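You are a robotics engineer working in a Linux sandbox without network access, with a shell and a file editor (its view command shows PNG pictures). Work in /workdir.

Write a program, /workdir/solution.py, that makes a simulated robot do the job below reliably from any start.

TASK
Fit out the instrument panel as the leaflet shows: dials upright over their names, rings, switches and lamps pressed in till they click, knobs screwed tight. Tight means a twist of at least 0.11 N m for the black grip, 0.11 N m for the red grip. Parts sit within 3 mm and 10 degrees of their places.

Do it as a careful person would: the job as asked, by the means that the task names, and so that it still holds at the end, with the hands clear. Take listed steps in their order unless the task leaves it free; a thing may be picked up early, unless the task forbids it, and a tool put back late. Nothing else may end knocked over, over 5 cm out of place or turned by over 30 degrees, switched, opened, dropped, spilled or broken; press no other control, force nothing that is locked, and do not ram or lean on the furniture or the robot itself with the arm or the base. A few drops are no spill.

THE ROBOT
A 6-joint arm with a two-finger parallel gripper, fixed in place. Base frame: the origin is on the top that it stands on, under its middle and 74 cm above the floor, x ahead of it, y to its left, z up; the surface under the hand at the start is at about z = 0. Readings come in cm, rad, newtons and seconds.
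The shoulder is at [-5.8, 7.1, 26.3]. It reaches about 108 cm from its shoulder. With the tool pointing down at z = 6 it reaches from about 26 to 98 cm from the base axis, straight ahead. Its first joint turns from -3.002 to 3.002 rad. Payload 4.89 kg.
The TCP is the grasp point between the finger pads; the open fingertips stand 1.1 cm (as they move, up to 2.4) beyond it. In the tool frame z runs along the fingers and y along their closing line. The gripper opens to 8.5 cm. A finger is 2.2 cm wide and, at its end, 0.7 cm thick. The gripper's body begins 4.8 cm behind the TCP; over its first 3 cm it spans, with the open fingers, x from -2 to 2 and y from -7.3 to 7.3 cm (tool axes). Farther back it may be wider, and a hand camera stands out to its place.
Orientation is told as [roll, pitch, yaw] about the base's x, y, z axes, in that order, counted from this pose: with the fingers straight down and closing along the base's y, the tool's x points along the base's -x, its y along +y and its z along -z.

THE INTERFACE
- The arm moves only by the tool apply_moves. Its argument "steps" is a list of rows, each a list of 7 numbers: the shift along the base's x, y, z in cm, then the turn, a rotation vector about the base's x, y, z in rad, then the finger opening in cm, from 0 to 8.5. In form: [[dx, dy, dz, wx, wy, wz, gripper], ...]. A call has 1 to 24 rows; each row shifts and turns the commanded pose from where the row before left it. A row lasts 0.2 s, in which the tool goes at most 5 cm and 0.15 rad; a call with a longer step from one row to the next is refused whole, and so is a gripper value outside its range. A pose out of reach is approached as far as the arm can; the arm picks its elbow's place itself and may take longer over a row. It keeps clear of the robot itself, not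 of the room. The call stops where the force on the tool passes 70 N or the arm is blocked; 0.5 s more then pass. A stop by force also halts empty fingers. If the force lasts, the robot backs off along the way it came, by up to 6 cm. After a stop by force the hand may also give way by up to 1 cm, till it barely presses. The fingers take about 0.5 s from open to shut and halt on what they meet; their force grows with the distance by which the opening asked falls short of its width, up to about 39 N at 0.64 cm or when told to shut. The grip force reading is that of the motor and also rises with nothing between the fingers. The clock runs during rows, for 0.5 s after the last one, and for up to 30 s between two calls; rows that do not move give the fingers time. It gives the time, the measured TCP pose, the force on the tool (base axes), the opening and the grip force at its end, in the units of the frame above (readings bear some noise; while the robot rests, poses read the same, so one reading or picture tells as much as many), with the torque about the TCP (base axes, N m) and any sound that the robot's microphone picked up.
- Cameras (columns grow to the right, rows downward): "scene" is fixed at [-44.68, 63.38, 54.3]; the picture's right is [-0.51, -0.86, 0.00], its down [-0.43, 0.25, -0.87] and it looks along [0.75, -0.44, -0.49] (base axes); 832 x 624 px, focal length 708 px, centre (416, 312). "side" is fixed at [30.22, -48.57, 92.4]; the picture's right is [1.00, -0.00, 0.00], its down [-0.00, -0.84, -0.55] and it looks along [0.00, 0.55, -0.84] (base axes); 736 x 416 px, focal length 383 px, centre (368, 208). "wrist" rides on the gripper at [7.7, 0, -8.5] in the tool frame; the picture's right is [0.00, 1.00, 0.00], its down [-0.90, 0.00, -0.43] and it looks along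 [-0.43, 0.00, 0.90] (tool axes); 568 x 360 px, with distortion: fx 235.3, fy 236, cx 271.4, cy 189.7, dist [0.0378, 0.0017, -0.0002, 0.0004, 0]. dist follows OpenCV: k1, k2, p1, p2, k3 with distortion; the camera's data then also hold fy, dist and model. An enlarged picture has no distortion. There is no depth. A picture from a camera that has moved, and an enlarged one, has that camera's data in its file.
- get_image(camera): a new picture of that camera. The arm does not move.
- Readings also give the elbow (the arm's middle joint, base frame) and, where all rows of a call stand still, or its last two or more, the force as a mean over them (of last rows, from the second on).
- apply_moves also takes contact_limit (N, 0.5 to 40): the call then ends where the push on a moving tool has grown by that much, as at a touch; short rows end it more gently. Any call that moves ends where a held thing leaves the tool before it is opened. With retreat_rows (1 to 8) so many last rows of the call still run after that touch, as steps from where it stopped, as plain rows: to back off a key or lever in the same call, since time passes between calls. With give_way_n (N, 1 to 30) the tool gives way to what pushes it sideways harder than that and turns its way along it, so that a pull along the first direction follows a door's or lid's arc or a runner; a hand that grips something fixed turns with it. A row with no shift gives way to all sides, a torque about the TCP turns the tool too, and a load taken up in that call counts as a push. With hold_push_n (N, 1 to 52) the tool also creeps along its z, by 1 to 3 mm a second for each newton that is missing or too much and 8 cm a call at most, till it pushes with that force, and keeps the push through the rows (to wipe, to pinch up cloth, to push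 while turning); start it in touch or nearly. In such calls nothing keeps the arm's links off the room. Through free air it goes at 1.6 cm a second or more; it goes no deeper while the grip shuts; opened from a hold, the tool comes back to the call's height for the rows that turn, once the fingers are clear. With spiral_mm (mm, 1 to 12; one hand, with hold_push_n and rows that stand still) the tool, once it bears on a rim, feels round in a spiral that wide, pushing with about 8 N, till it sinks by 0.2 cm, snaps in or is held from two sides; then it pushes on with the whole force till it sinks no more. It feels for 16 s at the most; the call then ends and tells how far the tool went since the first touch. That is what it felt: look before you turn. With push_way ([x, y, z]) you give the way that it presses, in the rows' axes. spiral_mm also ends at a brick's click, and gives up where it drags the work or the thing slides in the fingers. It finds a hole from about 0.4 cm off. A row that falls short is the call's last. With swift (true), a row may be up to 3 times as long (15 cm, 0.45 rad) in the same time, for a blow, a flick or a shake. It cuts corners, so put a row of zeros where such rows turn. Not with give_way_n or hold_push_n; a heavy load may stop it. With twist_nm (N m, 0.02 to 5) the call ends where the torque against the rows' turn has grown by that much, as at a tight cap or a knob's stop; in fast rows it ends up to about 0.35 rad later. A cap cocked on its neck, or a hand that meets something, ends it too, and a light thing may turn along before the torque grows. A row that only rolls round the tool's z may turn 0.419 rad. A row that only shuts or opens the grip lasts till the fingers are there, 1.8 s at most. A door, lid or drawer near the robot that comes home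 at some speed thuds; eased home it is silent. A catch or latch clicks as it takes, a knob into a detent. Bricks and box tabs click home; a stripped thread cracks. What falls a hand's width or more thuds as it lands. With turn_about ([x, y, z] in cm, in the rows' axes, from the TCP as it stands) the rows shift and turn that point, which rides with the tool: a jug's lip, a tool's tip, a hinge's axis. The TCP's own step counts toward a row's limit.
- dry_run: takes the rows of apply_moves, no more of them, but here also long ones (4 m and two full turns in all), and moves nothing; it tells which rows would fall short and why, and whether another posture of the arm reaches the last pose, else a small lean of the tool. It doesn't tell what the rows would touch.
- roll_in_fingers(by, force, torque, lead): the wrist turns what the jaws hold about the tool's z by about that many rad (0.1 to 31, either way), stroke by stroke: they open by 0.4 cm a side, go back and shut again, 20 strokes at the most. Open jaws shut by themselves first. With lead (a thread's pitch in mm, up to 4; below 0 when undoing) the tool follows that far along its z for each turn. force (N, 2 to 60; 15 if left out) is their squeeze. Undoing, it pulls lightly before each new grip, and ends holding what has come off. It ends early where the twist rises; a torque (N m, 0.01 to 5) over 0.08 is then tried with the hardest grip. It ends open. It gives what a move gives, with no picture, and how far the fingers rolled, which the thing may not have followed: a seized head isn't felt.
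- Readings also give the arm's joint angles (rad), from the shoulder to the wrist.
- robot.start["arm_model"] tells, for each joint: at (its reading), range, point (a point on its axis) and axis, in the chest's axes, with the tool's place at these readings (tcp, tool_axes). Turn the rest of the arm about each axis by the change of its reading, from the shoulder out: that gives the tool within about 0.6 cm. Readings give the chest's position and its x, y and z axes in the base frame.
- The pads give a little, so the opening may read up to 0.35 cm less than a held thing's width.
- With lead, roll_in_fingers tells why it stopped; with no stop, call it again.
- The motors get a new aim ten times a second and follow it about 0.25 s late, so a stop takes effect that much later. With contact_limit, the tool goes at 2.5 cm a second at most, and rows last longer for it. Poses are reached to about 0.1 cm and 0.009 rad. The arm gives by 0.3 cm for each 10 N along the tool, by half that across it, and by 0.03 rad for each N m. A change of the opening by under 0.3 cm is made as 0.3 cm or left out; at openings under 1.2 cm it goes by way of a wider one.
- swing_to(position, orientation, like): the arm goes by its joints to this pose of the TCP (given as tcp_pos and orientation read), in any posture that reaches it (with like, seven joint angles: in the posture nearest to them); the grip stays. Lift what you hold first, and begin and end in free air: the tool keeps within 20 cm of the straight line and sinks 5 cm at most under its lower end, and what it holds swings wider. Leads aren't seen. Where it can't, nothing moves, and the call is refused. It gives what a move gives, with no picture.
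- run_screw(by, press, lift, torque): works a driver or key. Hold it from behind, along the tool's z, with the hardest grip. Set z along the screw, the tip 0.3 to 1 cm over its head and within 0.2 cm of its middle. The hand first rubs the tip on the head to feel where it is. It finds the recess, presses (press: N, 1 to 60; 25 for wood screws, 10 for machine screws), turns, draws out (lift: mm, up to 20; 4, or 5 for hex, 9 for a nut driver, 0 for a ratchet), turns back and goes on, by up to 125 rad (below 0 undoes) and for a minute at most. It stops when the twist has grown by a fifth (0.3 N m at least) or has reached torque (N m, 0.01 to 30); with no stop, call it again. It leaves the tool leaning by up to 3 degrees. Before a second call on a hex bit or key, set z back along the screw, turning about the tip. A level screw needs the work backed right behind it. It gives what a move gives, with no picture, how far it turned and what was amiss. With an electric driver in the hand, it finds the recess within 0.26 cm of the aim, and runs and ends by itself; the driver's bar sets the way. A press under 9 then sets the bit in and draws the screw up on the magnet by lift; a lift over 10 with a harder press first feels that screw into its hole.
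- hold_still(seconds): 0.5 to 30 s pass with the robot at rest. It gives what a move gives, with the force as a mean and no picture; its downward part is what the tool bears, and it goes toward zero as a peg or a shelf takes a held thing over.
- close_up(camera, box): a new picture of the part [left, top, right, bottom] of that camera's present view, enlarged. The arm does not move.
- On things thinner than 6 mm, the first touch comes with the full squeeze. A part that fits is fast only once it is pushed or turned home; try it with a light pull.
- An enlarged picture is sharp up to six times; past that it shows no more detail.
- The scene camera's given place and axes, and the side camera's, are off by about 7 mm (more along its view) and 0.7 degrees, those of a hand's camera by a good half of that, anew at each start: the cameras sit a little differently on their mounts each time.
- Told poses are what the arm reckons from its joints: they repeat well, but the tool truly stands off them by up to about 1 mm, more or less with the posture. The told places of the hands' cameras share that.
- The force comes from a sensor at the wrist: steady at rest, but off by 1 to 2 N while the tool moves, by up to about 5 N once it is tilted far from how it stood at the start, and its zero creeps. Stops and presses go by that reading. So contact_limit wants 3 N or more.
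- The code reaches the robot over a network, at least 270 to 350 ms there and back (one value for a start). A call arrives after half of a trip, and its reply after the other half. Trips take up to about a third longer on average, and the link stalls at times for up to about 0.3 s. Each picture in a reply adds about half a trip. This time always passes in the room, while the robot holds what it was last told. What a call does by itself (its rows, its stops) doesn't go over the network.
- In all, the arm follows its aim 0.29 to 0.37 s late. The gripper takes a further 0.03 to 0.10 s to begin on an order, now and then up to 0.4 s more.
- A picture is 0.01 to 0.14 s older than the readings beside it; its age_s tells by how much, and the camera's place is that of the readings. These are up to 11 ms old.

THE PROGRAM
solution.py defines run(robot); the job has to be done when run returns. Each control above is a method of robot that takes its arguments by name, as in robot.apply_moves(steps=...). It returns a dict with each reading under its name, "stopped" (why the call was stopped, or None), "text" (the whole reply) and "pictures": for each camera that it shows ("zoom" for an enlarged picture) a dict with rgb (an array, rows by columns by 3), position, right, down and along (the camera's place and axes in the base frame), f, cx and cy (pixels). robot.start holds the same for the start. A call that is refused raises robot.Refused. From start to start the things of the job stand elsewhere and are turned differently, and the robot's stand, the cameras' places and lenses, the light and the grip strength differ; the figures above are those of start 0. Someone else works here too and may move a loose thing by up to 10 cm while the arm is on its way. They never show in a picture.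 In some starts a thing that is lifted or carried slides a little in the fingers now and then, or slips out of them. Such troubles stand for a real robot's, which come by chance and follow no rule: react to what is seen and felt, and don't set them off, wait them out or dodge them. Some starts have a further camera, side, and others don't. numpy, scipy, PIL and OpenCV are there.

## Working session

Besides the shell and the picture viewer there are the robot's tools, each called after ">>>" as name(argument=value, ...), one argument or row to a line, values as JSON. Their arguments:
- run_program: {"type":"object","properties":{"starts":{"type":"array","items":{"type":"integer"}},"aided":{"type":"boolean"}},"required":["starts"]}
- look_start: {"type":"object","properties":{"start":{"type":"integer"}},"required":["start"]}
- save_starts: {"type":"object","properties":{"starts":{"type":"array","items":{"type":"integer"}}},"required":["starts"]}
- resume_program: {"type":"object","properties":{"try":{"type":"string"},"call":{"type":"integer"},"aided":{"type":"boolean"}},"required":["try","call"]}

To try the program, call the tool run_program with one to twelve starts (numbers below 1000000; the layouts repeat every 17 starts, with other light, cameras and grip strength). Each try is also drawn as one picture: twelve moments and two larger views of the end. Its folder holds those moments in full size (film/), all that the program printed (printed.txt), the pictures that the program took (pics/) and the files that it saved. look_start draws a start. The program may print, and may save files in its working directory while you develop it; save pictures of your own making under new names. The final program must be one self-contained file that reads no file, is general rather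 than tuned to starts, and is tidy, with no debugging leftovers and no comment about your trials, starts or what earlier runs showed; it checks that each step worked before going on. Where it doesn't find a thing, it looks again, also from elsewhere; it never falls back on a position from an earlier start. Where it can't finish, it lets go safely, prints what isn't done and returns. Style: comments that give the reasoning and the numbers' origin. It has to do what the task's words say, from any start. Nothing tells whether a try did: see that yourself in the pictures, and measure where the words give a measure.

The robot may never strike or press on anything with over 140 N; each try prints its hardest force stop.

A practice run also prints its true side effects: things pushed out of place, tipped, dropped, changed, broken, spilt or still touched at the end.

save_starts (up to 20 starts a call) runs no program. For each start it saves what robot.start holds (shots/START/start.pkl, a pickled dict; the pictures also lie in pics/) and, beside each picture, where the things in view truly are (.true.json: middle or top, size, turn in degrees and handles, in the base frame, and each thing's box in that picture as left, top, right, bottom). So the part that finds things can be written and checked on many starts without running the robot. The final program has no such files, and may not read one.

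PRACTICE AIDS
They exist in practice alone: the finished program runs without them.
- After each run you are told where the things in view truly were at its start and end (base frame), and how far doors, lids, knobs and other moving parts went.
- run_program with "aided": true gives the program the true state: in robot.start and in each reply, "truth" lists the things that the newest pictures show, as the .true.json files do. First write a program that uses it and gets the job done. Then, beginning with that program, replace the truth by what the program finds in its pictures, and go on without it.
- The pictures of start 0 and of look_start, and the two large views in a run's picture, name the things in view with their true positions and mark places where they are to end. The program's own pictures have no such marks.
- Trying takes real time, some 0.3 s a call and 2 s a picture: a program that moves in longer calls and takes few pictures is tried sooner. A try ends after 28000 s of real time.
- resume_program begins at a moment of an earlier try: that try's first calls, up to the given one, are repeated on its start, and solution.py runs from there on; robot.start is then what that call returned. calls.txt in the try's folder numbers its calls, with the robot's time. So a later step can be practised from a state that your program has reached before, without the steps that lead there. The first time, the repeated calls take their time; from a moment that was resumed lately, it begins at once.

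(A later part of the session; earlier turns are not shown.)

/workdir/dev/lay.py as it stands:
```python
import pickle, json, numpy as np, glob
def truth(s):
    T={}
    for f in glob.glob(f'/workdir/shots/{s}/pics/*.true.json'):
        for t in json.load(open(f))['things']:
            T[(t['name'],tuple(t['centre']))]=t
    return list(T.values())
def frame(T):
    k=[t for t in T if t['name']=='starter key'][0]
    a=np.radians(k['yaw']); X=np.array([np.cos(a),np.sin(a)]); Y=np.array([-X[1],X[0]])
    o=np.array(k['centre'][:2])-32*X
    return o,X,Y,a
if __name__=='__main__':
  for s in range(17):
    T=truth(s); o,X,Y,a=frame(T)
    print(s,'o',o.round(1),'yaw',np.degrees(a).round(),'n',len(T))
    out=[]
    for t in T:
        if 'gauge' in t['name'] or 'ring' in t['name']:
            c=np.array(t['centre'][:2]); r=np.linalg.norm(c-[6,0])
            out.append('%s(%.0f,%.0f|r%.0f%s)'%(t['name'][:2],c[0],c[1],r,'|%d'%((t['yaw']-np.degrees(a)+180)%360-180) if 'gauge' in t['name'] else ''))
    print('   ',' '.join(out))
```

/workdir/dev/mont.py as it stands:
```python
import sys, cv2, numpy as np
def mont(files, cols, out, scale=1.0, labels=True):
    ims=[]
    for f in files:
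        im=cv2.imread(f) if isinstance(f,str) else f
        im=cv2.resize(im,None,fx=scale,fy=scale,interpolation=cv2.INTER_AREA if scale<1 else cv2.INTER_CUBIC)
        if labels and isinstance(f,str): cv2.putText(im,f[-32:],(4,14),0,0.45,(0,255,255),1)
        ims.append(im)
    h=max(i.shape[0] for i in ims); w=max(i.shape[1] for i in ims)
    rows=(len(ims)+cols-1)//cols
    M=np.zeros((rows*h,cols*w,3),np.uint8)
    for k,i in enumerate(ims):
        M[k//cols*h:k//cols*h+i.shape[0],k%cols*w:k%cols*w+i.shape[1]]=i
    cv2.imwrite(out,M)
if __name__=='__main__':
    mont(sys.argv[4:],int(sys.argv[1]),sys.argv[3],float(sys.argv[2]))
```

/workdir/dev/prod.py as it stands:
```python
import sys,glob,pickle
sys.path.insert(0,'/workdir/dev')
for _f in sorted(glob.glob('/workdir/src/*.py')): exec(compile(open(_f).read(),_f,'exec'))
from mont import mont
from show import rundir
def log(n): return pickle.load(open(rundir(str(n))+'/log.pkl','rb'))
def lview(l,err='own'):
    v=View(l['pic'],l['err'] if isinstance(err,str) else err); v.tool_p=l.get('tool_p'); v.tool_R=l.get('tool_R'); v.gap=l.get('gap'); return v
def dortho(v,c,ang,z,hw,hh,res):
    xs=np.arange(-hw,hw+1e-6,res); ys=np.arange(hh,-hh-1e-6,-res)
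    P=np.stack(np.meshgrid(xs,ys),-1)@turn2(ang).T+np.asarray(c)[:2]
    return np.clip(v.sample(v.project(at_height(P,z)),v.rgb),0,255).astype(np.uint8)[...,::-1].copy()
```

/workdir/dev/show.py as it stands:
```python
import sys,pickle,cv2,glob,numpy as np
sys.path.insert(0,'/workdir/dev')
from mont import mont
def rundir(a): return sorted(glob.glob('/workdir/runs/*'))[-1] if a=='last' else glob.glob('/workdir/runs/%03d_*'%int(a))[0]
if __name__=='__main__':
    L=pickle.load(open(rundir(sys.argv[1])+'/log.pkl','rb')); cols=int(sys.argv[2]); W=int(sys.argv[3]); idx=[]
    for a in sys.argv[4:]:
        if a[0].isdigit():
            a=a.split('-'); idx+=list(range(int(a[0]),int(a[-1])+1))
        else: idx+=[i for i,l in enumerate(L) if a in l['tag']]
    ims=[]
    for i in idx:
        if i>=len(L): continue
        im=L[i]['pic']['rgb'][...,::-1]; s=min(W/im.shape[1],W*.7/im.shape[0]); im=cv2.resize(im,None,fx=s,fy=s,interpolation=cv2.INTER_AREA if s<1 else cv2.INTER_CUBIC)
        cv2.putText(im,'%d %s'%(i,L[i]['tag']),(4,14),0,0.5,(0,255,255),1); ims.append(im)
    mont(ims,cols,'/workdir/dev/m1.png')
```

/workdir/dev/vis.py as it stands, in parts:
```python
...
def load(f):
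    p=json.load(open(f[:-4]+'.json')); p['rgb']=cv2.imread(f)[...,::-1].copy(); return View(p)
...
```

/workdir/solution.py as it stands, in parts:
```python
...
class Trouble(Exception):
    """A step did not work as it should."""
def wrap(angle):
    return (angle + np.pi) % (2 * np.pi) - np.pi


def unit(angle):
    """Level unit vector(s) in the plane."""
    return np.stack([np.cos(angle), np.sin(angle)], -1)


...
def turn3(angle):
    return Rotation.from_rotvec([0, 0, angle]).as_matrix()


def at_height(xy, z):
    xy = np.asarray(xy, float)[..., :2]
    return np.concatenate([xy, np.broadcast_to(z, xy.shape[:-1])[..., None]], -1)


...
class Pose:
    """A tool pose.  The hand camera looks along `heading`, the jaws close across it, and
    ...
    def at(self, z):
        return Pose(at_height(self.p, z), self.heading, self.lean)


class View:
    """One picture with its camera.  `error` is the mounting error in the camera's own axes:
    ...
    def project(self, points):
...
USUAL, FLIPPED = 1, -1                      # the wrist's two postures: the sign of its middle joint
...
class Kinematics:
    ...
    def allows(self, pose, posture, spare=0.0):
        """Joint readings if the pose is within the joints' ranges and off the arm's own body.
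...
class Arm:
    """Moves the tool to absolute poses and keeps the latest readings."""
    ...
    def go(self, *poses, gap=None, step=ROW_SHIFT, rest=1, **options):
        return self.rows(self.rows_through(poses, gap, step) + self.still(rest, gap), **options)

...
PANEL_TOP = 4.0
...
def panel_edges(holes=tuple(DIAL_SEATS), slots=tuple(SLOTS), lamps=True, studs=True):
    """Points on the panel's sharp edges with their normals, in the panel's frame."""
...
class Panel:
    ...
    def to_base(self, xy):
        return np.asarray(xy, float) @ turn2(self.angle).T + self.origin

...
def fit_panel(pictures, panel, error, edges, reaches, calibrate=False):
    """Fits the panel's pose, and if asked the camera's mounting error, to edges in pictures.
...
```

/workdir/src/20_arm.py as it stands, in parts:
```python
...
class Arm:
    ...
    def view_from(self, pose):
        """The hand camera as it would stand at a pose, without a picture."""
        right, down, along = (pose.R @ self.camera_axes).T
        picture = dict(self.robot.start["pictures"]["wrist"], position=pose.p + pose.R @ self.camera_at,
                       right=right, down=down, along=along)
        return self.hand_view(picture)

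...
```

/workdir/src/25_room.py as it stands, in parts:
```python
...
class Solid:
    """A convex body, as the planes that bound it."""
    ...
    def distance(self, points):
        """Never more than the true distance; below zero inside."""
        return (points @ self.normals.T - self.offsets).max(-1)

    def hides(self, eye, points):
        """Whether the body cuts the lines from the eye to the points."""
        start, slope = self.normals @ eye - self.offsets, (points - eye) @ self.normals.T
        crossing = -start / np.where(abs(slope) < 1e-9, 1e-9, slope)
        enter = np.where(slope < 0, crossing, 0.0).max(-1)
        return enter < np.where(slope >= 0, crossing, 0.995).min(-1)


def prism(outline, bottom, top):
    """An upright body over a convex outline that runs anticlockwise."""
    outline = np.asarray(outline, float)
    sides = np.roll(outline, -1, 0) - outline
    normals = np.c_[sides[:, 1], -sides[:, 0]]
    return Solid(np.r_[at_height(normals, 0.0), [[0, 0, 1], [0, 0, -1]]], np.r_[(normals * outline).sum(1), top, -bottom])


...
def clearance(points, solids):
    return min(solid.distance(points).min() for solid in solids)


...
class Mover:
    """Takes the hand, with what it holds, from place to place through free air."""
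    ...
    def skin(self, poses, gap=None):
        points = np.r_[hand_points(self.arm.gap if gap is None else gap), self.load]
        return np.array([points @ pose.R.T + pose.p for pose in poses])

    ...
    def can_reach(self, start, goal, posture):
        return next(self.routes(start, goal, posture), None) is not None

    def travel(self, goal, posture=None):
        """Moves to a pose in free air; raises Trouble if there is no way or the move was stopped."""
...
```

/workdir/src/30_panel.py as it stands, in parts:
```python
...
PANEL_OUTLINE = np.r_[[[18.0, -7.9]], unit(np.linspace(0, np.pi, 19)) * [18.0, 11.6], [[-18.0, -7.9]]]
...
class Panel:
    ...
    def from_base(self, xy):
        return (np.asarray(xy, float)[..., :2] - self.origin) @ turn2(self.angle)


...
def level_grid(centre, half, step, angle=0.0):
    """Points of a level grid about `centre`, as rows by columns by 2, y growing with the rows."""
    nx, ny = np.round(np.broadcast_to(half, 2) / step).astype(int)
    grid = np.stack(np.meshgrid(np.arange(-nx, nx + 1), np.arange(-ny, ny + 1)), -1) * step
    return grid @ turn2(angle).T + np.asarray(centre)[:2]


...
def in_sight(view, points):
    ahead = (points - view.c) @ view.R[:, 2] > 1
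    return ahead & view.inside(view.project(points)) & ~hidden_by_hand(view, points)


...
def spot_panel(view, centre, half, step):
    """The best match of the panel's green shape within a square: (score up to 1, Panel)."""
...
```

```bash
cd /workdir && cat dev/exp2.py; cat dev/exp1.py; cat dev/t5.py; ls runs/009_start14 runs/009_start14/pics | head -30; python3 dev/lay.py
```

```text
def run(robot):
    try: body(robot)
    finally: save()
def body(robot):
    arm=Arm(robot); K=arm.kin
    T=robot.start['truth']; key=[t for t in T if t['name']=='starter key'][0]
    a=np.radians(key['yaw']); P=Panel(np.array(key['centre'][:2])-turn2(a)@[32,10],a); up=a+np.pi/2
    pics=[]
    for xy,z,h in (((0,2),18,0),((-7,0),15,1.57),((-7,0),15,0.7),((7,0),15,-0.7),((7,0),15,-1.57),((0,0),20,-2.4)):
        arm.go(Pose(at_height(P.to_base(xy),z),up+h),rest=2)
        if abs(h)!=0.7: pics.append(arm.look([100,0,460,228],'cal').picture)
    P,arm.camera_error,q=fit_panel(pics,P,np.zeros(6),panel_edges(),(0.6,0.4,0.25,0.15),True)
    print('panel',P.origin,P.angle,arm.camera_error,q)
    arm.go(Pose(at_height(P.origin,16),up))
    HB=[172,185,372,312]
    def pick(name,c,h,g,z):
        print('=====',name)
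        arm.go(arm.pose.at(14)); arm.go(Pose(at_height(c,14),h),gap=g)
        arm.go(Pose(at_height(c,z),h),step=2); arm.jaws(0); arm.look(HB,'held '+name)
        arm.go(Pose(at_height(c,z+3),h),step=0.7); arm.go(arm.pose.at(13))
        scene_zoom(arm,arm.p-[0,0,2.5],3,name)
    def place(name,xy,h,z,g,press=True):
        c=P.to_base(xy)
        arm.go(Pose(at_height(c,13),h)); arm.go(Pose(at_height(c,z+2.7),h),rest=2); arm.look(HB,'over '+name)
        arm.go(Pose(at_height(c,z-0.3),h),step=0.2,contact_limit=5,rest=0)
        if press:
            for f in (10,20,30,40):
                arm.heard=''; arm.rows(arm.still(8),hold_push_n=f)
                if 'click' in arm.heard: break
        arm.look(HB,'placed '+name)
        if g:
            arm.jaws(g); arm.go(arm.pose.at(13)); scene_zoom(arm,at_height(c,5),3,name)
    def get(name,k=lambda t:t['centre'][0]):
        t=max([t for t in T if t['name']==name],key=k); return np.array(t['centre'][:2]),np.radians(t['yaw'])
    c,y=get('horizon gauge'); pick('gauge',c,y+np.pi/2,6.2,4.39); place('gauge',DIAL_SEATS['horizon'],up,6.29,5.6,False)
    c,y=get('bezel ring'); pick('ring',c,up,7,2.3); place('ring',DIAL_SEATS['horizon'],up,6.3,6.4)
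    c,y=get('toggle',lambda t:t['centre'][1]); pick('toggle',c,up,3,4.55); place('toggle',SLOTS[0],up,6.55,2.6)
    c,y=get('green lens'); pick('lens',c,up,3,4.85); place('lens',LAMP_SEATS['green'],up,6.85,2.6)
    c,y=get('starter key'); pick('key',c,up-np.pi/2,2,5.15); place('key',(0,0),up-np.pi/2,7.55,1.6,False)
    arm.go(arm.pose.at(14)); arm.go(Pose(at_height(P.to_base([-42,3]),18),up),gap=8.5,rest=2)
    v=arm.look(None,'knob'); f=v.smooth; m=((f[...,0]>2*f[...,1])&(f[...,0]>70)).astype(np.uint8)
    n,lab,st,ce=cv2.connectedComponentsWithStats(cv2.erode(m,np.ones((5,5)))); k=1+st[1:,4].argmax(); c=v.on_level(ce[k:k+1],1.2)[0]
    arm.go(Pose(at_height(c+7.6*unit(up),9),up),rest=2); v=arm.look([220,30,330,124],'knob')
    f=v.smooth; m=((f[...,0]>1.8*f[...,1])&(f[...,0]>40)).astype(np.uint8)
    n,lab,st,ce=cv2.connectedComponentsWithStats(m); k=1+st[1:,4].argmax(); c=v.on_level(ce[k:k+1],1.4)[0]; print('knob',c,P.from_base(c))
    scene_zoom(arm,at_height(c,1),2.5,'knob')
    pick('knob',c,up,4.2,2.6)
    c=P.to_base(STUDS['red']); h=up
    arm.go(Pose(at_height(c,13),h)); arm.go(Pose(at_height(c,10.3),h),rest=2); arm.look(HB,'over knob')
    arm.go(Pose(at_height(c,8),h),step=0.15,contact_limit=4,rest=0)
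    scene_zoom(arm,at_height(c,7),3,'knob on')
    for i in range(5):
        r=arm.call('roll_in_fingers',by=12,force=15,torque=0.14,lead=1.0); arm.resync()
        scene_zoom(arm,at_height(c,7),3,'knob on')
        if r['stopped']: break
    arm.gap=4; arm.jaws(4); arm.go(arm.pose.at(16))
def run(robot):
    try: body(robot)
    finally: save()
def body(robot):
    arm=Arm(robot); K=arm.kin
    print(K.upper,K.fore,K.wrist,K.offset,K.hand,K.joints(arm.pose,USUAL),arm.reading['joint angles'],K.place(np.array(arm.reading['joint angles']))[0],arm.p)
    T=robot.start['truth']; key=[t for t in T if t['name']=='starter key'][0]
    a=np.radians(key['yaw']); P=Panel(np.array(key['centre'][:2])-turn2(a)@[32,10],a); up=a+np.pi/2
    pics=[]
    for xy,z,h in (((0,2),18,0),((-7,0),15,1.57),((-7,0),15,0.7),((7,0),15,-0.7),((7,0),15,-1.57),((0,0),20,-2.4)):
        arm.go(Pose(at_height(P.to_base(xy),z),up+h),rest=2)
        if abs(h)!=0.7: pics.append(arm.look([100,0,460,228],'cal').picture)
    P,arm.camera_error,q=fit_panel(pics,P,np.zeros(6),panel_edges(),(0.6,0.4,0.25,0.15),True)
    print('panel',P.origin,P.angle,arm.camera_error,q)
    # hand shape
    v=View(robot.start['pictures']['scene']); look=np.arctan2(*(P.origin-v.c[:2])[::-1])
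    for h in (look,look+np.pi/2):
        arm.go(Pose(at_height(P.origin,16),h),rest=2); scene_zoom(arm,arm.p+[0,0,9],15,'hand')
    arm.go(Pose(at_height(P.origin,16),up))
    scene_zoom(arm,at_height(P.to_base(STUDS['black']),5),4,'stud'); scene_zoom(arm,at_height(P.origin,5),4,'boss')
    HB=[150,90,400,248]
    for name in ('fuel gauge','speed gauge','horizon gauge','altitude gauge','engine gauge'):
        t=[t for t in T if t['name']==name][0]; c=np.array(t['centre'][:2])
        arm.go(Pose(at_height(c+7.6*unit(up),11),up),rest=2); arm.look([220,30,330,124],name)
    for name,g,w,tip in (('horizon gauge',6.2,4.8,2.2),('bezel ring',7,5.5,0.4),('toggle',3.2,1.7,2.3),('green lens',3.2,1.9,2.3),('starter key',2.5,0.6,2.6)):
        t=max([t for t in T if t['name']==name],key=lambda t:t['centre'][0]); c=np.array(t['centre'][:2])
        h=up-np.pi/2*(name=='starter key')
        arm.go(arm.pose.at(14),Pose(at_height(c,14),h),gap=g)
        scene_zoom(arm,at_height(c,2),4,name)
        z=tip+tip_reach(w)
        arm.go(Pose(at_height(c,z),h),step=2); arm.jaws(0); arm.look(HB,'held '+name)
        arm.go(Pose(at_height(c,z+7),h),step=1); arm.look(HB,'lifted '+name)
        scene_zoom(arm,arm.p-[0,0,2.5],4,name)
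        arm.go(Pose(at_height(c,z+2.5),h)); arm.go(Pose(at_height(c,z),h),step=0.3,contact_limit=8); arm.jaws(g)
from prod import *
from lay import truth, frame
import time
for s in range(17):
    d=pickle.load(open(f'shots/{s}/start.pkl','rb')); o,X,Y,a=frame(truth(s)); c=o-10*Y; out=[]
    t=time.time()
    for cam,p in d['pictures'].items():
        sc,P=spot_panel(View(p),(35,0),100,0.8)
        out.append('%s %.2f err %.1f %.0f'%(cam,sc,np.linalg.norm(P.origin-c),np.degrees(wrap(P.angle-a))))
    print(s,out,round(time.time()-t,1))
runs/009_start14:
calls.txt
film
film.png
log.pkl
pics
printed.txt
solution.py

runs/009_start14/pics:
000_scene.json
000_scene.png
000_side.json
000_side.png
000_wrist.json
000_wrist.png
002_zoom.json
002_zoom.png
005_zoom.json
005_zoom.png
010_zoom.json
010_zoom.png
013_zoom.json
013_zoom.png
021_zoom.json
021_zoom.png
025_zoom.json
025_zoom.png
028_zoom.json
028_zoom.png
0 o [37.9 23.6] yaw -45.0 n 16
    fu(18,33|r35|30) sp(7,28|r28|-18) ho(8,45|r45|-9) al(-6,32|r34|59) en(0,38|r39|-4) be(29,-11|r26) be(47,-11|r42) be(52,-21|r51) be(47,2|r41) be(55,-6|r49)
1 o [43.5 10. ] yaw -90.0 n 16
    fu(40,32|r46|13) sp(18,22|r25|1) ho(34,43|r51|10) al(17,52|r53|76) en(13,39|r39|8) be(19,-4|r14) be(22,-18|r24) be(14,-29|r30) be(35,-14|r32) be(27,-28|r35)
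2 o [37.9 23.7] yaw -45.0 n 16
    fu(26,36|r41|0) sp(16,32|r34|-8) ho(9,28|r28|23) al(-7,28|r31|18) en(7,43|r43|-23) be(39,-8|r34) be(47,-11|r42) be(54,-17|r51) be(47,5|r42) be(53,-4|r47)
3 o [ 55.  -38.5] yaw 180.0 n 16
    fu(76,-29|r76|27) sp(77,-12|r72|-16) ho(85,-29|r85|-25) al(98,-18|r94|79) en(90,-12|r84|-10) be(42,-8|r37) be(25,-10|r22) be(25,-20|r28) be(31,-30|r39) be(18,-31|r33)
4 o [43.5 10. ] yaw -90.0 n 16
    fu(41,28|r45|28) sp(32,35|r44|-70) ho(34,46|r54|2) al(25,53|r57|77) en(16,42|r43|-25) be(22,-12|r21) be(18,-22|r25) be(19,-35|r37) be(36,-15|r33) be(27,-22|r30)
5 o [43.5 10. ] yaw -90.0 n 16
    fu(38,31|r44|13) sp(16,29|r31|-71) ho(37,40|r51|1) al(21,52|r54|86) en(18,38|r40|-31) be(19,-14|r19) be(25,-24|r30) be(25,-36|r40) be(33,-13|r30) be(35,-26|r39)
6 o [43.5  0. ] yaw -90.0 n 16
    fu(43,20|r42|36) sp(20,20|r24|-51) ho(35,27|r40|2) al(12,36|r37|26) en(25,28|r34|-2) be(17,-12|r16) be(20,-22|r26) be(13,-34|r35) be(44,-17|r42) be(35,-35|r45)
7 o [37.9 23.6] yaw -45.0 n 16
    fu(25,36|r40|12) sp(10,31|r31|-5) ho(8,40|r40|-11) al(-10,34|r38|43) en(1,33|r33|-3) be(34,-7|r29) be(42,-11|r38) be(50,-25|r51) be(47,1|r41) be(59,-6|r53)
8 o [37.9 23.6] yaw -45.0 n 16
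    fu(14,34|r36|47) sp(4,19|r19|-60) ho(9,26|r27|9) al(-12,33|r38|71) en(1,35|r35|-20) be(40,-8|r35) be(46,-16|r43) be(56,-22|r54) be(50,6|r44) be(55,-10|r50)
9 o [37.9 23.7] yaw -45.0 n 16
    fu(19,34|r36|22) sp(1,16|r17|-5) ho(7,24|r24|-4) al(-9,43|r45|79) en(6,36|r36|-20) be(33,-9|r28) be(42,-21|r41) be(48,-14|r45) be(47,4|r41) be(42,-5|r37)
10 o [43.5 50. ] yaw -90.0 n 16
    fu(35,74|r79|22) sp(27,75|r78|-3) ho(33,83|r88|-6) al(26,92|r94|29) en(15,81|r81|-46) be(18,26|r28) be(20,16|r21) be(34,6|r29) be(32,24|r35) be(36,15|r33)
11 o [43.5 50. ] yaw -90.0 n 16
    fu(35,73|r78|40) sp(17,65|r66|-26) ho(36,80|r86|-3) al(22,95|r96|61) en(19,78|r79|-2) be(16,33|r34) be(25,22|r29) be(35,3|r29) be(45,34|r52) be(38,24|r40)
12 o [37.9 23.6] yaw -45.0 n 16
    fu(18,35|r38|11) sp(8,19|r19|-20) ho(11,30|r30|-8) al(-13,32|r37|48) en(7,44|r44|9) be(39,-14|r36) be(49,-12|r44) be(64,-17|r60) be(49,6|r43) be(54,-4|r48)
13 o [43.5 10. ] yaw -90.0 n 16
    fu(34,35|r45|14) sp(12,32|r33|2) ho(34,46|r54|5) al(27,54|r58|64) en(20,42|r44|8) be(17,-5|r12) be(23,-14|r22) be(19,-34|r37) be(39,-10|r35) be(29,-26|r35)
14 o [43.5 30. ] yaw -90.0 n 16
    fu(36,50|r58|23) sp(14,52|r53|-30) ho(22,54|r57|-16) al(36,65|r71|40) en(27,64|r67|-33) be(23,8|r19) be(17,-6|r13) be(33,-18|r33) be(37,5|r31) be(27,-5|r22)
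15 o [37.9 23.6] yaw -45.0 n 16
    fu(24,36|r41|16) sp(0,20|r21|-63) ho(12,33|r34|32) al(-6,28|r30|43) en(-0,39|r39|10) be(34,-13|r31) be(45,-16|r42) be(56,-18|r53) be(48,-1|r42) be(54,-8|r48)
16 o [37.9 23.7] yaw -45.0 n 16
    fu(19,34|r36|17) sp(5,17|r17|-32) ho(8,30|r30|-4) al(-10,33|r36|42) en(5,42|r42|-40) be(33,-10|r28) be(43,-6|r38) be(49,-18|r47) be(51,7|r46) be(58,-5|r52)
```

View /workdir/start0/pics/000_scene.png

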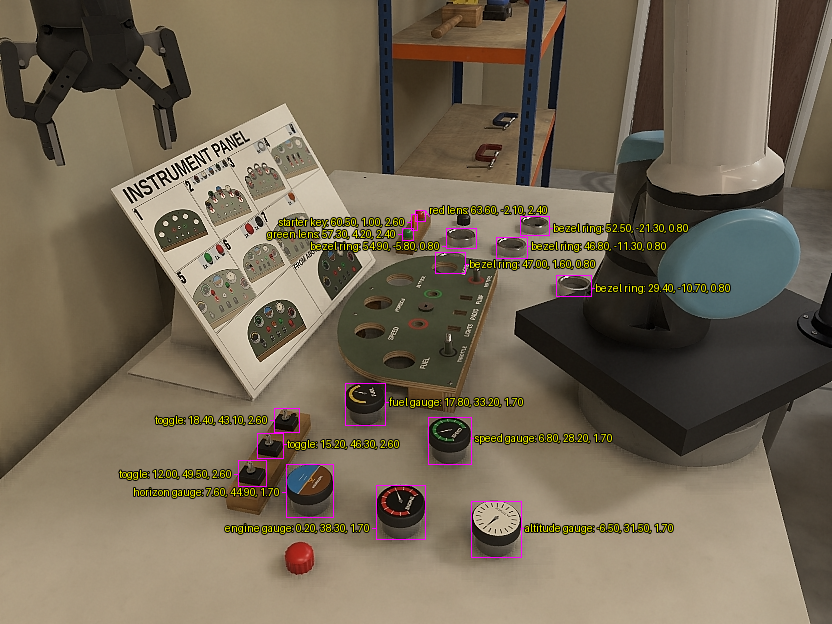

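View /workdir/start0/pics/000_side.png

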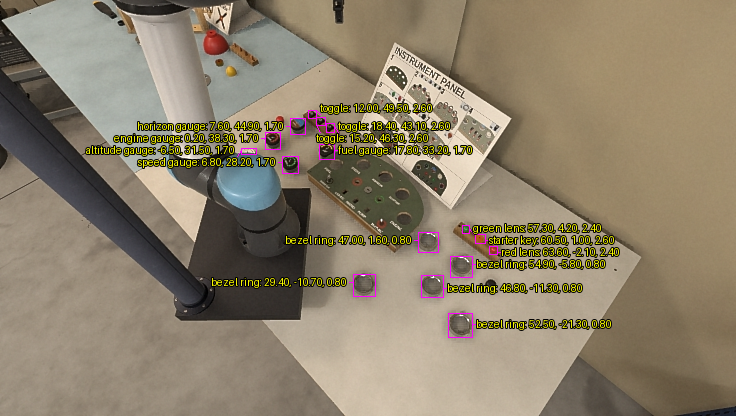

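```bash
cd /workdir && cat > dev/t6.py <<'EOF'
from prod import *
from lay import truth, frame
for s in range(17):
    d=pickle.load(open(f'shots/{s}/start.pkl','rb')); T=truth(s); o,X,Y,a=frame(T); P=Panel(o-10*Y,a)
    q=np.array([P.from_base(t['centre']) for t in T if 'gauge' in t['name'] or 'ring' in t['name']])
    print(s,d['tcp_pos'],np.round(d['orientation'],2),'tcp in panel',P.from_base(d['tcp_pos']).round(0),'base in panel',P.from_base([6,0]).round(0),'|X|',abs(q[:,0]).min().round(),abs(q[:,0]).max().round(),'Y',q[:,1].min().round(),q[:,1].max().round(),list(d['pictures']))
EOF
PYTHONPATH=dev python3 dev/t6.py; sed -n 1,60p runs/009_start14/printed.txt | cut -c1-220
```

```text
apply t 2.5 p [35.47, 30.02, 18.03] o [0.001, 0.0, 0.002] F [0.43, 0.22, -0.15] T [-0.08, -0.01, 0.02] gap 8.5 0.2 
   [pic 0 cal]
apply t 6.8 p [33.43, 36.95, 14.96] o [-0.002, 0.002, 1.57] F [0.11, -0.42, 0.27] T [0.08, 0.05, 0.01] gap 8.5 0.1 
   [pic 1 cal]
apply t 10.2 p [33.43, 36.94, 14.95] o [-0.004, 0.002, 0.7] F [0.01, 0.03, -0.15] T [-0.01, -0.03, 0.01] gap 8.5 0.1 
apply t 13.6 p [33.38, 22.99, 14.97] o [0.003, 0.002, -0.696] F [0.03, 0.59, 0.11] T [-0.19, 0.02, 0.01] gap 8.5 0.0 
apply t 16.4 p [33.37, 22.99, 14.94] o [-0.003, 0.002, -1.569] F [0.26, 0.76, 0.02] T [-0.11, 0.03, 0.0] gap 8.5 0.1 
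   [pic 2 cal]
apply t 19.6 p [33.38, 30.01, 19.97] o [-0.006, -0.002, -2.396] F [-0.31, -0.16, 0.19] T [0.06, -0.03, 0.01] gap 8.5 0.1 
   [pic 3 cal]
panel [33.4840762  30.05296493] -1.5685134030983272 [ 0.16637434 -0.07250156 -0.25774644 -0.00694608  0.00187203  0.00037293] 0.9025522041763341
apply t 25.1 p [33.38, 30.0, 15.98] o [0.004, -0.002, -0.002] F [0.3, 0.1, 0.9] T [0.0, 0.05, 0.02] gap 8.5 0.0 
===== gauge
apply t 26.5 p [33.42, 30.02, 14.02] o [0.004, -0.002, -0.002] F [-0.1, -0.6, 1.4] T [0.08, -0.02, 0.03] gap 8.5 0.1 
apply t 28.9 p [22.06, 54.2, 13.96] o [0.0, -0.002, -0.281] F [0.1, -1.3, 0.6] T [0.19, 0.01, 0.01] gap 6.2 0.0 
apply t 31.2 p [22.13, 54.24, 4.39] o [0.0, -0.002, -0.281] F [-0.1, 0.1, 0.9] T [0.01, -0.01, 0.02] gap 6.2 0.0 
apply t 33.0 p [22.13, 54.25, 4.42] o [0.002, -0.002, -0.281] F [0.16, -0.17, 0.96] T [0.05, 0.04, 0.01] gap 4.8 38.3 
   [pic 4 held gauge]
apply t 35.7 p [22.11, 54.22, 7.42] o [0.002, -0.002, -0.281] F [0.1, 0.3, 0.2] T [-0.05, 0.01, 0.0] gap 4.8 38.9 
apply t 37.4 p [22.12, 54.24, 13.0] o [0.002, -0.002, -0.281] F [0.8, -0.4, -1.0] T [0.06, 0.11, -0.01] gap 4.8 39.2 
   [pic 5 scene gauge]
apply t 40.5 p [40.55, 30.0, 13.03] o [-0.002, 0.0, -0.002] F [0.5, 0.3, -0.2] T [-0.06, 0.09, 0.01] gap 4.8 38.7 
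apply t 42.1 p [40.61, 30.04, 9.02] o [-0.002, 0.0, -0.002] F [0.1, 0.65, 0.32] T [-0.12, -0.05, 0.01] gap 4.8 39.3 
   [pic 6 over gauge]
apply t 46.8 p [40.67, 30.02, 6.22] o [0.0, 0.0, -0.002] F [-0.1, 0.1, 1.3] T [0.02, -0.06, 0.03] gap 4.8 38.6 {'contact_limit': 5}
    >> stopped in row 15: the force on the tool changed by as much as was asked
   [pic 7 placed gauge]
apply t 49.1 p [40.66, 30.02, 6.22] o [0.0, 0.0, -0.002] F [-0.19, -0.06, 0.82] T [0.02, -0.04, 0.04] gap 5.66 0.1 
apply t 50.7 p [40.57, 29.98, 13.01] o [0.0, 0.0, -0.002] F [0.2, 0.3, 0.1] T [-0.05, 0.03, 0.0] gap 5.66 0.1 
   [pic 8 scene gauge]
===== ring
apply t 52.7 p [40.64, 30.04, 14.01] o [0.0, 0.0, -0.002] F [-0.6, 0.9, -0.1] T [-0.12, -0.07, 0.0] gap 5.66 0.1 
apply t 55.1 p [36.65, 5.3, 13.99] o [0.0, 0.0, -0.002] F [0.4, 0.6, 0.5] T [-0.08, 0.07, 0.01] gap 7.06 0.0 
apply t 57.5 p [36.65, 5.26, 2.3] o [0.0, -0.002, -0.002] F [-0.3, -0.2, 0.8] T [0.03, -0.03, 0.02] gap 7.06 0.0 
apply t 59.4 p [36.63, 5.26, 2.31] o [-0.002, 0.0, -0.002] F [-0.18, 0.11, 1.22] T [0.02, 0.01, 0.02] gap 5.54 38.9 
   [pic 9 held ring]
apply t 62.1 p [36.62, 5.29, 5.29] o [0.0, 0.0, -0.002] F [0.9, -0.2, 0.2] T [0.03, 0.12, 0.0] gap 5.54 38.1 
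apply t 63.7 p [36.6, 5.32, 13.0] o [0.0, 0.0, -0.002] F [0.1, -0.5, -0.5] T [0.06, 0.02, -0.01] gap 5.54 38.9 
   [pic 10 scene ring]
apply t 66.7 p [40.56, 30.1, 13.0] o [0.0, 0.0, -0.002] F [0.4, -0.2, -0.2] T [0.04, 0.04, 0.01] gap 5.54 39.2 
apply t 68.3 p [40.59, 30.07, 8.99] o [0.0, -0.002, -0.002] F [0.39, -0.18, 0.67] T [0.09, 0.0, 0.03] gap 5.54 38.9 
   [pic 11 over ring]
apply t 72.8 p [40.64, 30.04, 6.45] o [-0.002, -0.002, -0.002] F [0.7, 0.2, 0.4] T [-0.06, 0.01, 0.0] gap 5.54 38.4 {'contact_limit': 5}
    >> stopped in row 15: the force on the tool changed by as much as was asked
apply t 75.4 p [40.68, 30.06, 6.44] o [-0.002, -0.003, -0.002] F [-0.7, -0.55, 9.25] T [-0.13, 0.06, 0.01] gap 5.54 39.0 {'hold_push_n': 10}
apply t 78.0 p [40.72, 30.04, 6.4] o [-0.002, -0.002, -0.002] F [-2.74, -2.08, 18.79] T [-0.1, 0.14, 0.01] gap 5.54 39.0 {'hold_push_n': 20}
apply t 80.7 p [40.76, 30.06, 6.08] o [-0.002, -0.007, -0.002] F [-2.51, -3.15, 26.04] T [-0.13, 0.08, 0.01] gap 5.54 38.3 {'hold_push_n': 30}
apply t 83.3 p [40.79, 30.07, 6.02] o [0.0, -0.003, -0.002] F [-4.75, -4.79, 38.15] T [-0.18, 0.2, 0.0] gap 5.54 39.0 {'hold_push_n': 40}
   [pic 12 placed ring]
apply t 86.0 p [40.76, 30.06, 5.93] o [-0.002, -0.001, -0.002] F [0.01, 0.38, 0.9] T [-0.06, 0.03, 0.01] gap 6.4 0.0 
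apply t 87.7 p [40.59, 30.04, 11.52] o [-0.002, -0.001, -0.002] F [0.7, 0.3, 0.1] T [-0.04, 0.1, 0.0] gap 6.4 0.0 
   [pic 13 scene ring]
===== toggle
apply t 89.6 p [40.6, 30.05, 12.53] o [-0.002, -0.001, -0.002] F [0.0, -0.3, 0.0] T [0.04, -0.01, 0.0] gap 6.4 0.1 
apply t 92.6 p [43.26, 66.46, 12.53] o [0.0, 0.002, 0.004] F [-0.1, -0.2, -0.6] T [0.04, -0.03, 0.01] gap 3.0 0.0 
apply t 95.5 p [43.33, 66.63, 4.41] o [0.0, 0.0, 0.004] F [-6.1, -3.7, 28.8] T [-0.25, 0.2, -0.01] gap 3.2 4.1 
apply t 97.5 p [43.42, 66.59, 4.5] o [0.002, -0.002, 0.003] F [-6.12, -5.87, 30.12] T [-0.12, 0.28, -0.01] gap 1.68 38.9 
   [pic 14 held toggle]
apply t 100.3 p [43.32, 66.48, 6.08] o [0.0, 0.0, 0.003] F [0.5, -0.2, -0.6] T [0.04, 0.08, 0.0] gap 1.68 39.1 
apply t 101.9 p [43.35, 66.5, 11.55] o [-0.002, 0.004, 0.004] F [0.6, 0.6, 0.3] T [-0.1, 0.08, -0.01] gap 1.68 38.7 Traceback (most recent call last):
  File "/workdir/dev/t6.py", line 1, in <module>
    from prod import *
  File "/workdir/dev/prod.py", line 3, in <module>
    for _f in sorted(glob.glob('/workdir/src/*.py')): exec(compile(open(_f).read(),_f,'exec'))
                                                      ~~~~^^^^^^^^^^^^^^^^^^^^^^^^^^^^^^^^^^^^
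  File "/workdir/src/10_geom.py", line 3, in <module>
    import cv2
ModuleNotFoundError: No module named 'cv2'
```

```bash
cd /workdir && echo $PYTHONPATH; python3 dev/t6.py
```

```text
0 [23.29, 54.62, 35.91] [0. 0. 0.] tcp in panel [-32.  22.] base in panel [ -6. -29.] |X| 18.0 42.0 Y -20.0 4.0 ['scene', 'wrist', 'side']
1 [27.81, 46.69, 28.57] [0. 0. 0.] tcp in panel [-37.  -6.] base in panel [ 10. -28.] |X| 12.0 42.0 Y -21.0 6.0 ['scene', 'wrist', 'side']
2 [44.21, 0.73, 29.99] [0. 0. 0.] tcp in panel [21. -2.] base in panel [ -6. -29.] |X| 17.0 40.0 Y -19.0 10.0 ['scene', 'wrist', 'side']
3 [43.17, 9.72, 33.05] [0. 0. 0.] tcp in panel [ 12. -38.] base in panel [ 49. -28.] |X| 13.0 43.0 Y -20.0 2.0 ['scene', 'wrist', 'side']
4 [64.01, -5.65, 30.39] [0. 0. 0.] tcp in panel [16. 31.] base in panel [ 10. -28.] |X| 18.0 45.0 Y -18.0 7.0 ['scene', 'wrist', 'side']
5 [58.68, -13.45, 33.92] [0. 0. 0.] tcp in panel [23. 25.] base in panel [ 10. -28.] |X| 19.0 46.0 Y -18.0 4.0 ['scene', 'wrist', 'side']
6 [44.26, -11.25, 26.8] [-0. -0.  0.] tcp in panel [11. 11.] base in panel [ -0. -28.] |X| 12.0 36.0 Y -21.0 10.0 ['scene', 'wrist', 'side']
7 [52.93, 33.07, 37.37] [0. 0. 0.] tcp in panel [ 4. 27.] base in panel [ -6. -29.] |X| 17.0 43.0 Y -16.0 10.0 ['scene', 'wrist', 'side']
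8 [53.1, 33.61, 28.89] [0. 0. 0.] tcp in panel [ 4. 28.] base in panel [ -6. -29.] |X| 20.0 45.0 Y -19.0 6.0 ['scene', 'wrist', 'side']
9 [49.32, 26.76, 35.2] [0. 0. 0.] tcp in panel [ 6. 20.] base in panel [ -6. -29.] |X| 20.0 47.0 Y -22.0 4.0 ['scene', 'wrist', 'side']
10 [41.19, 33.78, 26.97] [ 0. -0.  0.] tcp in panel [16.  8.] base in panel [ 50. -28.] |X| 24.0 44.0 Y -18.0 2.0 ['scene', 'wrist', 'side']
11 [29.08, 37.88, 36.34] [0. 0. 0.] tcp in panel [12. -4.] base in panel [ 50. -28.] |X| 15.0 47.0 Y -18.0 12.0 ['scene', 'wrist', 'side']
12 [48.01, -4.4, 36.28] [ 0. -0.  0.] tcp in panel [27. -3.] base in panel [ -6. -29.] |X| 18.0 47.0 Y -20.0 5.0 ['scene', 'wrist', 'side']
13 [41.9, 10.23, 28.54] [0. 0. 0.] tcp in panel [-0.  8.] base in panel [ 10. -28.] |X| 15.0 44.0 Y -21.0 6.0 ['scene', 'wrist', 'side']
14 [42.43, 41.89, 37.42] [0. 0. 0.] tcp in panel [-12.   9.] base in panel [ 30. -28.] |X| 20.0 48.0 Y -19.0 3.0 ['scene', 'wrist', 'side']
15 [47.89, 33.02, 30.83] [0. 0. 0.] tcp in panel [ 0. 24.] base in panel [ -6. -29.] |X| 19.0 43.0 Y -19.0 9.0 ['scene', 'wrist', 'side']
16 [21.13, 37.95, 26.73] [0. 0. 0.] tcp in panel [-22.   8.] base in panel [ -6. -29.] |X| 19.0 40.0 Y -18.0 8.0 ['scene', 'wrist', 'side']
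```

```bash
cd /workdir && cat > src/60_job.py <<'EOF'


# ---------------------------------------------------------------------------------------------
# The bench
# ---------------------------------------------------------------------------------------------

OVER_ALL = 9.0      # clears every part, loose or fitted: the knobs end highest, at 7.6
RACKS = ((-32.0, 10.0), (32.0, 10.0))


class Bench:
    """What is known of the bench: the panel, the loose parts, and how to look for them."""

    def __init__(self, arm, mover):
        self.arm, self.mover, self.kin = arm, mover, arm.kin
        self.panel, self.parts = None, []

    def set_panel(self, panel, spare=0.0):
        """Takes the panel's pose, with the leaflet that leans back behind it and the wall."""
        self.panel = panel

        def behind(normals, offsets):
            normals = np.array(normals, float) @ turn3(panel.angle).T
            return Solid(normals, np.array(offsets) + spare + normals[:, :2] @ panel.origin)

        leaflet = behind([(0, -1, 0.45), (1, 0, 0), (-1, 0, 0), (0, 0, 1)], [-14, 22, 22, 28])
        self.mover.solids = STAND + [leaflet, behind([(0, -1, 0)], [-37])]
        self.mover.floor = OVER_ALL
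        self.mover.swing_bearing = self.kin.bearing(panel.origin)

    def over_panel(self, xy, z, turn):
        """The lowest pose in reach over a place on the panel; `turn` counts from the panel's up."""
        for lift in (0, 3, 6, 10):
            pose = Pose(at_height(self.panel.to_base(xy), z + lift), self.panel.angle + np.pi / 2 + turn)
            if self.mover.can_reach(self.arm.pose, pose, self.arm.posture):
                return pose
        return None

    def measure_panel(self, guess):
        """Looks at a guessed panel from above, then fits it and the camera's mounting together."""
        self.set_panel(guess, spare=4.0)
        pose = self.over_panel((0, 0), 27, 0.0) or self.over_panel((0, 0), 27, 0.8)
        if pose is None:
            return False
        self.mover.travel(pose)
        score, panel = spot_panel(self.arm.look(), guess.origin, 32, 0.4)
        if score < 0.35:
            return False
        self.set_panel(panel, spare=1.0)
        outline = at_height(panel.to_base(PANEL_OUTLINE), PANEL_TOP)
        pictures = [self.arm.look(outline).picture]
        panel, _, _ = fit_panel(pictures, panel, self.arm.camera_error, panel_edges(), (0.9, 0.6, 0.4))
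        # Headings all round tell the camera's shift from the panel's; heights tell it from a tilt.
        for xy, z, turn in (((0, 2), 16, 0.0), ((-5, 0), 15, 1.57), ((0, 0), 20, 2.4), ((5, 0), 15, -1.57), ((0, 0), 20, -2.4)):
            pose = self.over_panel(xy, z, turn)
            if pose:
                self.mover.travel(pose)
                pictures.append(self.arm.look(at_height(level_grid(pose.p, 9.0, 9.0), PANEL_TOP)).picture)
        panel, error, share = fit_panel(pictures, panel, np.zeros(6), panel_edges(), (0.6, 0.4, 0.25, 0.15), True)
        print("panel", panel.origin, panel.angle, error, share, len(pictures))
        if share < 0.5 or len(pictures) < 4:
            return False
        self.arm.camera_error = error
        self.set_panel(panel)
        return True

    def panel_guesses(self):
        """The start pictures first, then the hand camera from high poses all round."""
        guesses = [spot_panel(View(picture), (35, 0), 100, 0.8) for picture in self.arm.robot.start["pictures"].values()]
        yield from (panel for score, panel in sorted(guesses, key=lambda guess: -guess[0]) if score > 0.25)
        for bearing in (0.0, 0.7, -0.7, 1.4, -1.4):
            self.mover.solids, self.mover.floor = list(STAND), 32.0
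            pose = Pose(at_height(self.kin.shoulder[:2] + 33 * unit(bearing), 42.0), bearing)
            if self.mover.can_reach(self.arm.pose, pose, self.arm.posture):
                self.mover.travel(pose)
                score, panel = spot_panel(self.arm.look(), pose.p, 60, 0.8)
                if score > 0.25:
                    yield panel

    def find_panel(self):
        self.arm.go(self.arm.pose.at(max(self.arm.p[2], 38.0)))    # above the leaflet, wherever it stands
        if not any(self.measure_panel(guess) for guess in self.panel_guesses()):
            raise Trouble("the panel was not found")
        self.plan_survey()

    def plan_survey(self):
        """Works out which bench cells each of a set of viewpoints shows well."""
        local = level_grid((0, -8), (60, 28), 3.0).reshape(-1, 2)
        away = prism(PANEL_OUTLINE, -1, 1).distance(at_height(local, 0.0))
        cells = at_height(self.panel.to_base(local), 1.0)
        free = (away > 1) & (np.min([solid.distance(cells) for solid in self.mover.solids], axis=0) > 1)
        self.cells, self.likely = cells[free], np.exp(-away[free] / 15)
        self.unseen = np.ones(len(self.cells))
        self.viewpoints = []
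        for xy in level_grid((0, -10), (50, 20), 10.0).reshape(-1, 2):
            for turn in np.arange(8) * np.pi / 4:
                pose = Pose(at_height(self.panel.to_base(xy), 23.0), self.panel.angle + turn)
                if self.kin.allows(pose, USUAL, 0.1) is None or clearance(self.mover.skin([pose]), self.mover.solids) < 3:
                    continue
                self.viewpoints.append((pose, self.shown(self.arm.view_from(pose), self.cells)))

    def shown(self, view, points):
        """Whether parts at these points would be in full view, at most 45 degrees off the plumb line."""
        good = np.linalg.norm(points[:, :2] - view.c[:2], axis=1) < view.c[2] - points[:, 2]
        for shift in at_height(2.8 * unit(np.arange(4) * np.pi / 2), 0.0):
            good &= in_sight(view, points + shift)
        for solid in self.mover.solids:
            good &= ~solid.hides(view.c, points)
        return good

    def look_around(self):
        """Takes one picture from the viewpoint that shows most of what is least well seen."""
        def worth(viewpoint):
            pose, shown = viewpoint
            way = np.linalg.norm(pose.p - self.arm.p) + 15 * abs(wrap(pose.heading - self.arm.pose.heading))
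            return (self.likely * self.unseen)[shown].sum() / (1 + way / 400)

        for pose, shown in sorted(self.viewpoints, key=worth, reverse=True):
            try:
                self.mover.travel(pose, USUAL)
            except Trouble:
                continue
            self.unseen[shown] *= 0.04
            return self.arm.look()
        raise Trouble("no viewpoint is in reach")
EOF
cat > dev/devlog.py <<'EOF'


import pickle, sys, time
LOG=[]; OUT=[]
_print=print
def say(*a):
    OUT.append(' '.join(str(x) for x in a))
def print(*a):
    say(*a); _print(*a)
_call=Arm.call
def call(self,name,**k):
    r=_call(self,name,**k)
    o={a:b for a,b in k.items() if a not in ('steps','position','orientation','like')}
    f=sys._getframe(1); st=[]
    while f and len(st)<2:
        if f.f_code.co_name not in ('rows','go','call','<genexpr>','<lambda>'): st.append(f.f_code.co_name)
        f=f.f_back
    say('#%d'%CALLS[0],name[:5],'/'.join(st),'t',r['time_s'],'p',r['tcp_pos'],'o',r['orientation'],'F',r.get('mean force',r['contact_force']),'T',r['ft_torque'],'gap',r['finger_gap'],r['gripper_force'],o or '')
    std=('time_s','tcp_pos','orientation','contact_force','ft_torque','finger_gap','gripper_force','joint','elbow','chest','mean force','stops so far')
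    for l in r['text'].split('\n'):
        if not l.startswith(std): say('    >>',l.replace("; the commanded pose now lies on the row's line, as far along as the tool got",''))
    return r
Arm.call=call
CALLS=[0]
_look=Arm.look
def look(self,around=None,tag=None):
    truth={}
    for n in ('get_image','close_up'):
        pass
    v=_look(self,around)
    tag=tag or sys._getframe(1).f_code.co_name
    LOG.append(dict(pic=v.picture,err=self.camera_error.copy(),tool_p=v.tool_p,tool_R=v.tool_R,gap=v.gap,truth=LAST[0].get('truth'),tag=tag,t=LAST[0].get('time_s')))
    say('   [pic %d %s]'%(len(LOG)-1,tag))
    return v
Arm.look=look
LAST=[{}]; EXTRA={}
class Spy:
    def __init__(s,r): s._r=r; s.start=r.start; s.Refused=r.Refused
    def __getattr__(s,n):
        f=getattr(s._r,n)
        def g(**k):
            CALLS[0]+=1; r=f(**k); LAST[0]=r; return r
        return g
def save():
    pickle.dump(LOG,open('log.pkl','wb')); pickle.dump(EXTRA,open('extra.pkl','wb')); open('trace.txt','w').write('\n'.join(OUT)+'\n')
def scene_zoom(arm,P,half,tag='',cam='scene'):
    v=View(arm.robot.start['pictures'][cam]); uv=v.project(P); h=half*v.f[0]/np.linalg.norm(P-v.c)
    b=np.clip([uv[0]-h*1.33,uv[1]-h,uv[0]+h*1.33,uv[1]+h],0,[*v.size,*v.size])
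    try: r=arm.robot.close_up(camera=cam,box=[int(x) for x in b])
    except arm.robot.Refused as e: say('no zoom',e); return
    LOG.append(dict(pic=r['pictures']['zoom'],tag='scene '+tag,tool_p=arm.p,tool_R=arm.R,err=None,truth=r.get('truth')))
    say('   [pic %d scene %s]'%(len(LOG)-1,tag))
EOF
cat > dev/exp4.py <<'EOF'
def run(robot):
    try: body(Spy(robot))
    finally: save()
def body(robot):
    t0=time.process_time()
    arm=Arm(robot); M=Mover(arm); B=Bench(arm,M)
    B.find_panel(); print('cpu',time.process_time()-t0,'t',arm.reading['time_s'],len(B.viewpoints))
    EXTRA['panel']=(B.panel.origin,B.panel.angle)
    T={}
    for i in range(8):
        B.look_around()
        for t in LAST[0]['truth']: T[(t['name'],tuple(np.round(t['centre'])))]=t
        say('seen',len(T),(B.likely*B.unseen).sum()/B.likely.sum())
    print('cpu',time.process_time()-t0,'t',arm.reading['time_s'],len(T))
    rng=np.random.default_rng(int(arm.p[0]*100)%1000)
    things=sorted(T.values(),key=lambda t:B.panel.from_base(t['centre'])[0])
    nt=0
    for t in things:
        if t['name']=='toggle':
            nt+=1
            if nt>1: continue
        c=np.array(t['centre'][:2]); h0=arm.pose.heading+rng.uniform(-0.8,0.8)
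        for z,dh in ((11.5,0),(11.5,1),(11.5,-1),(16,0),(16,1),(16,-1),(20,0),(20,2)):
            p=Pose(at_height(c+rng.uniform(-.3,.3,2),z),h0+dh)
            if clearance(M.skin([p]),M.solids)>1 and M.can_reach(arm.pose,p,USUAL):
                try: M.travel(p)
                except Trouble as e: print('trouble',e); continue
                arm.look(at_height(level_grid(c,3.6,3.6),t['centre'][2]),t['name']); break
        else: print('no hover',t['name'],c)
    print('cpu',time.process_time()-t0,'t',arm.reading['time_s'])
EOF
cat src/*.py dev/devlog.py dev/exp4.py > solution.py; python3 -c "import solution"
```

```text
(no output)
```

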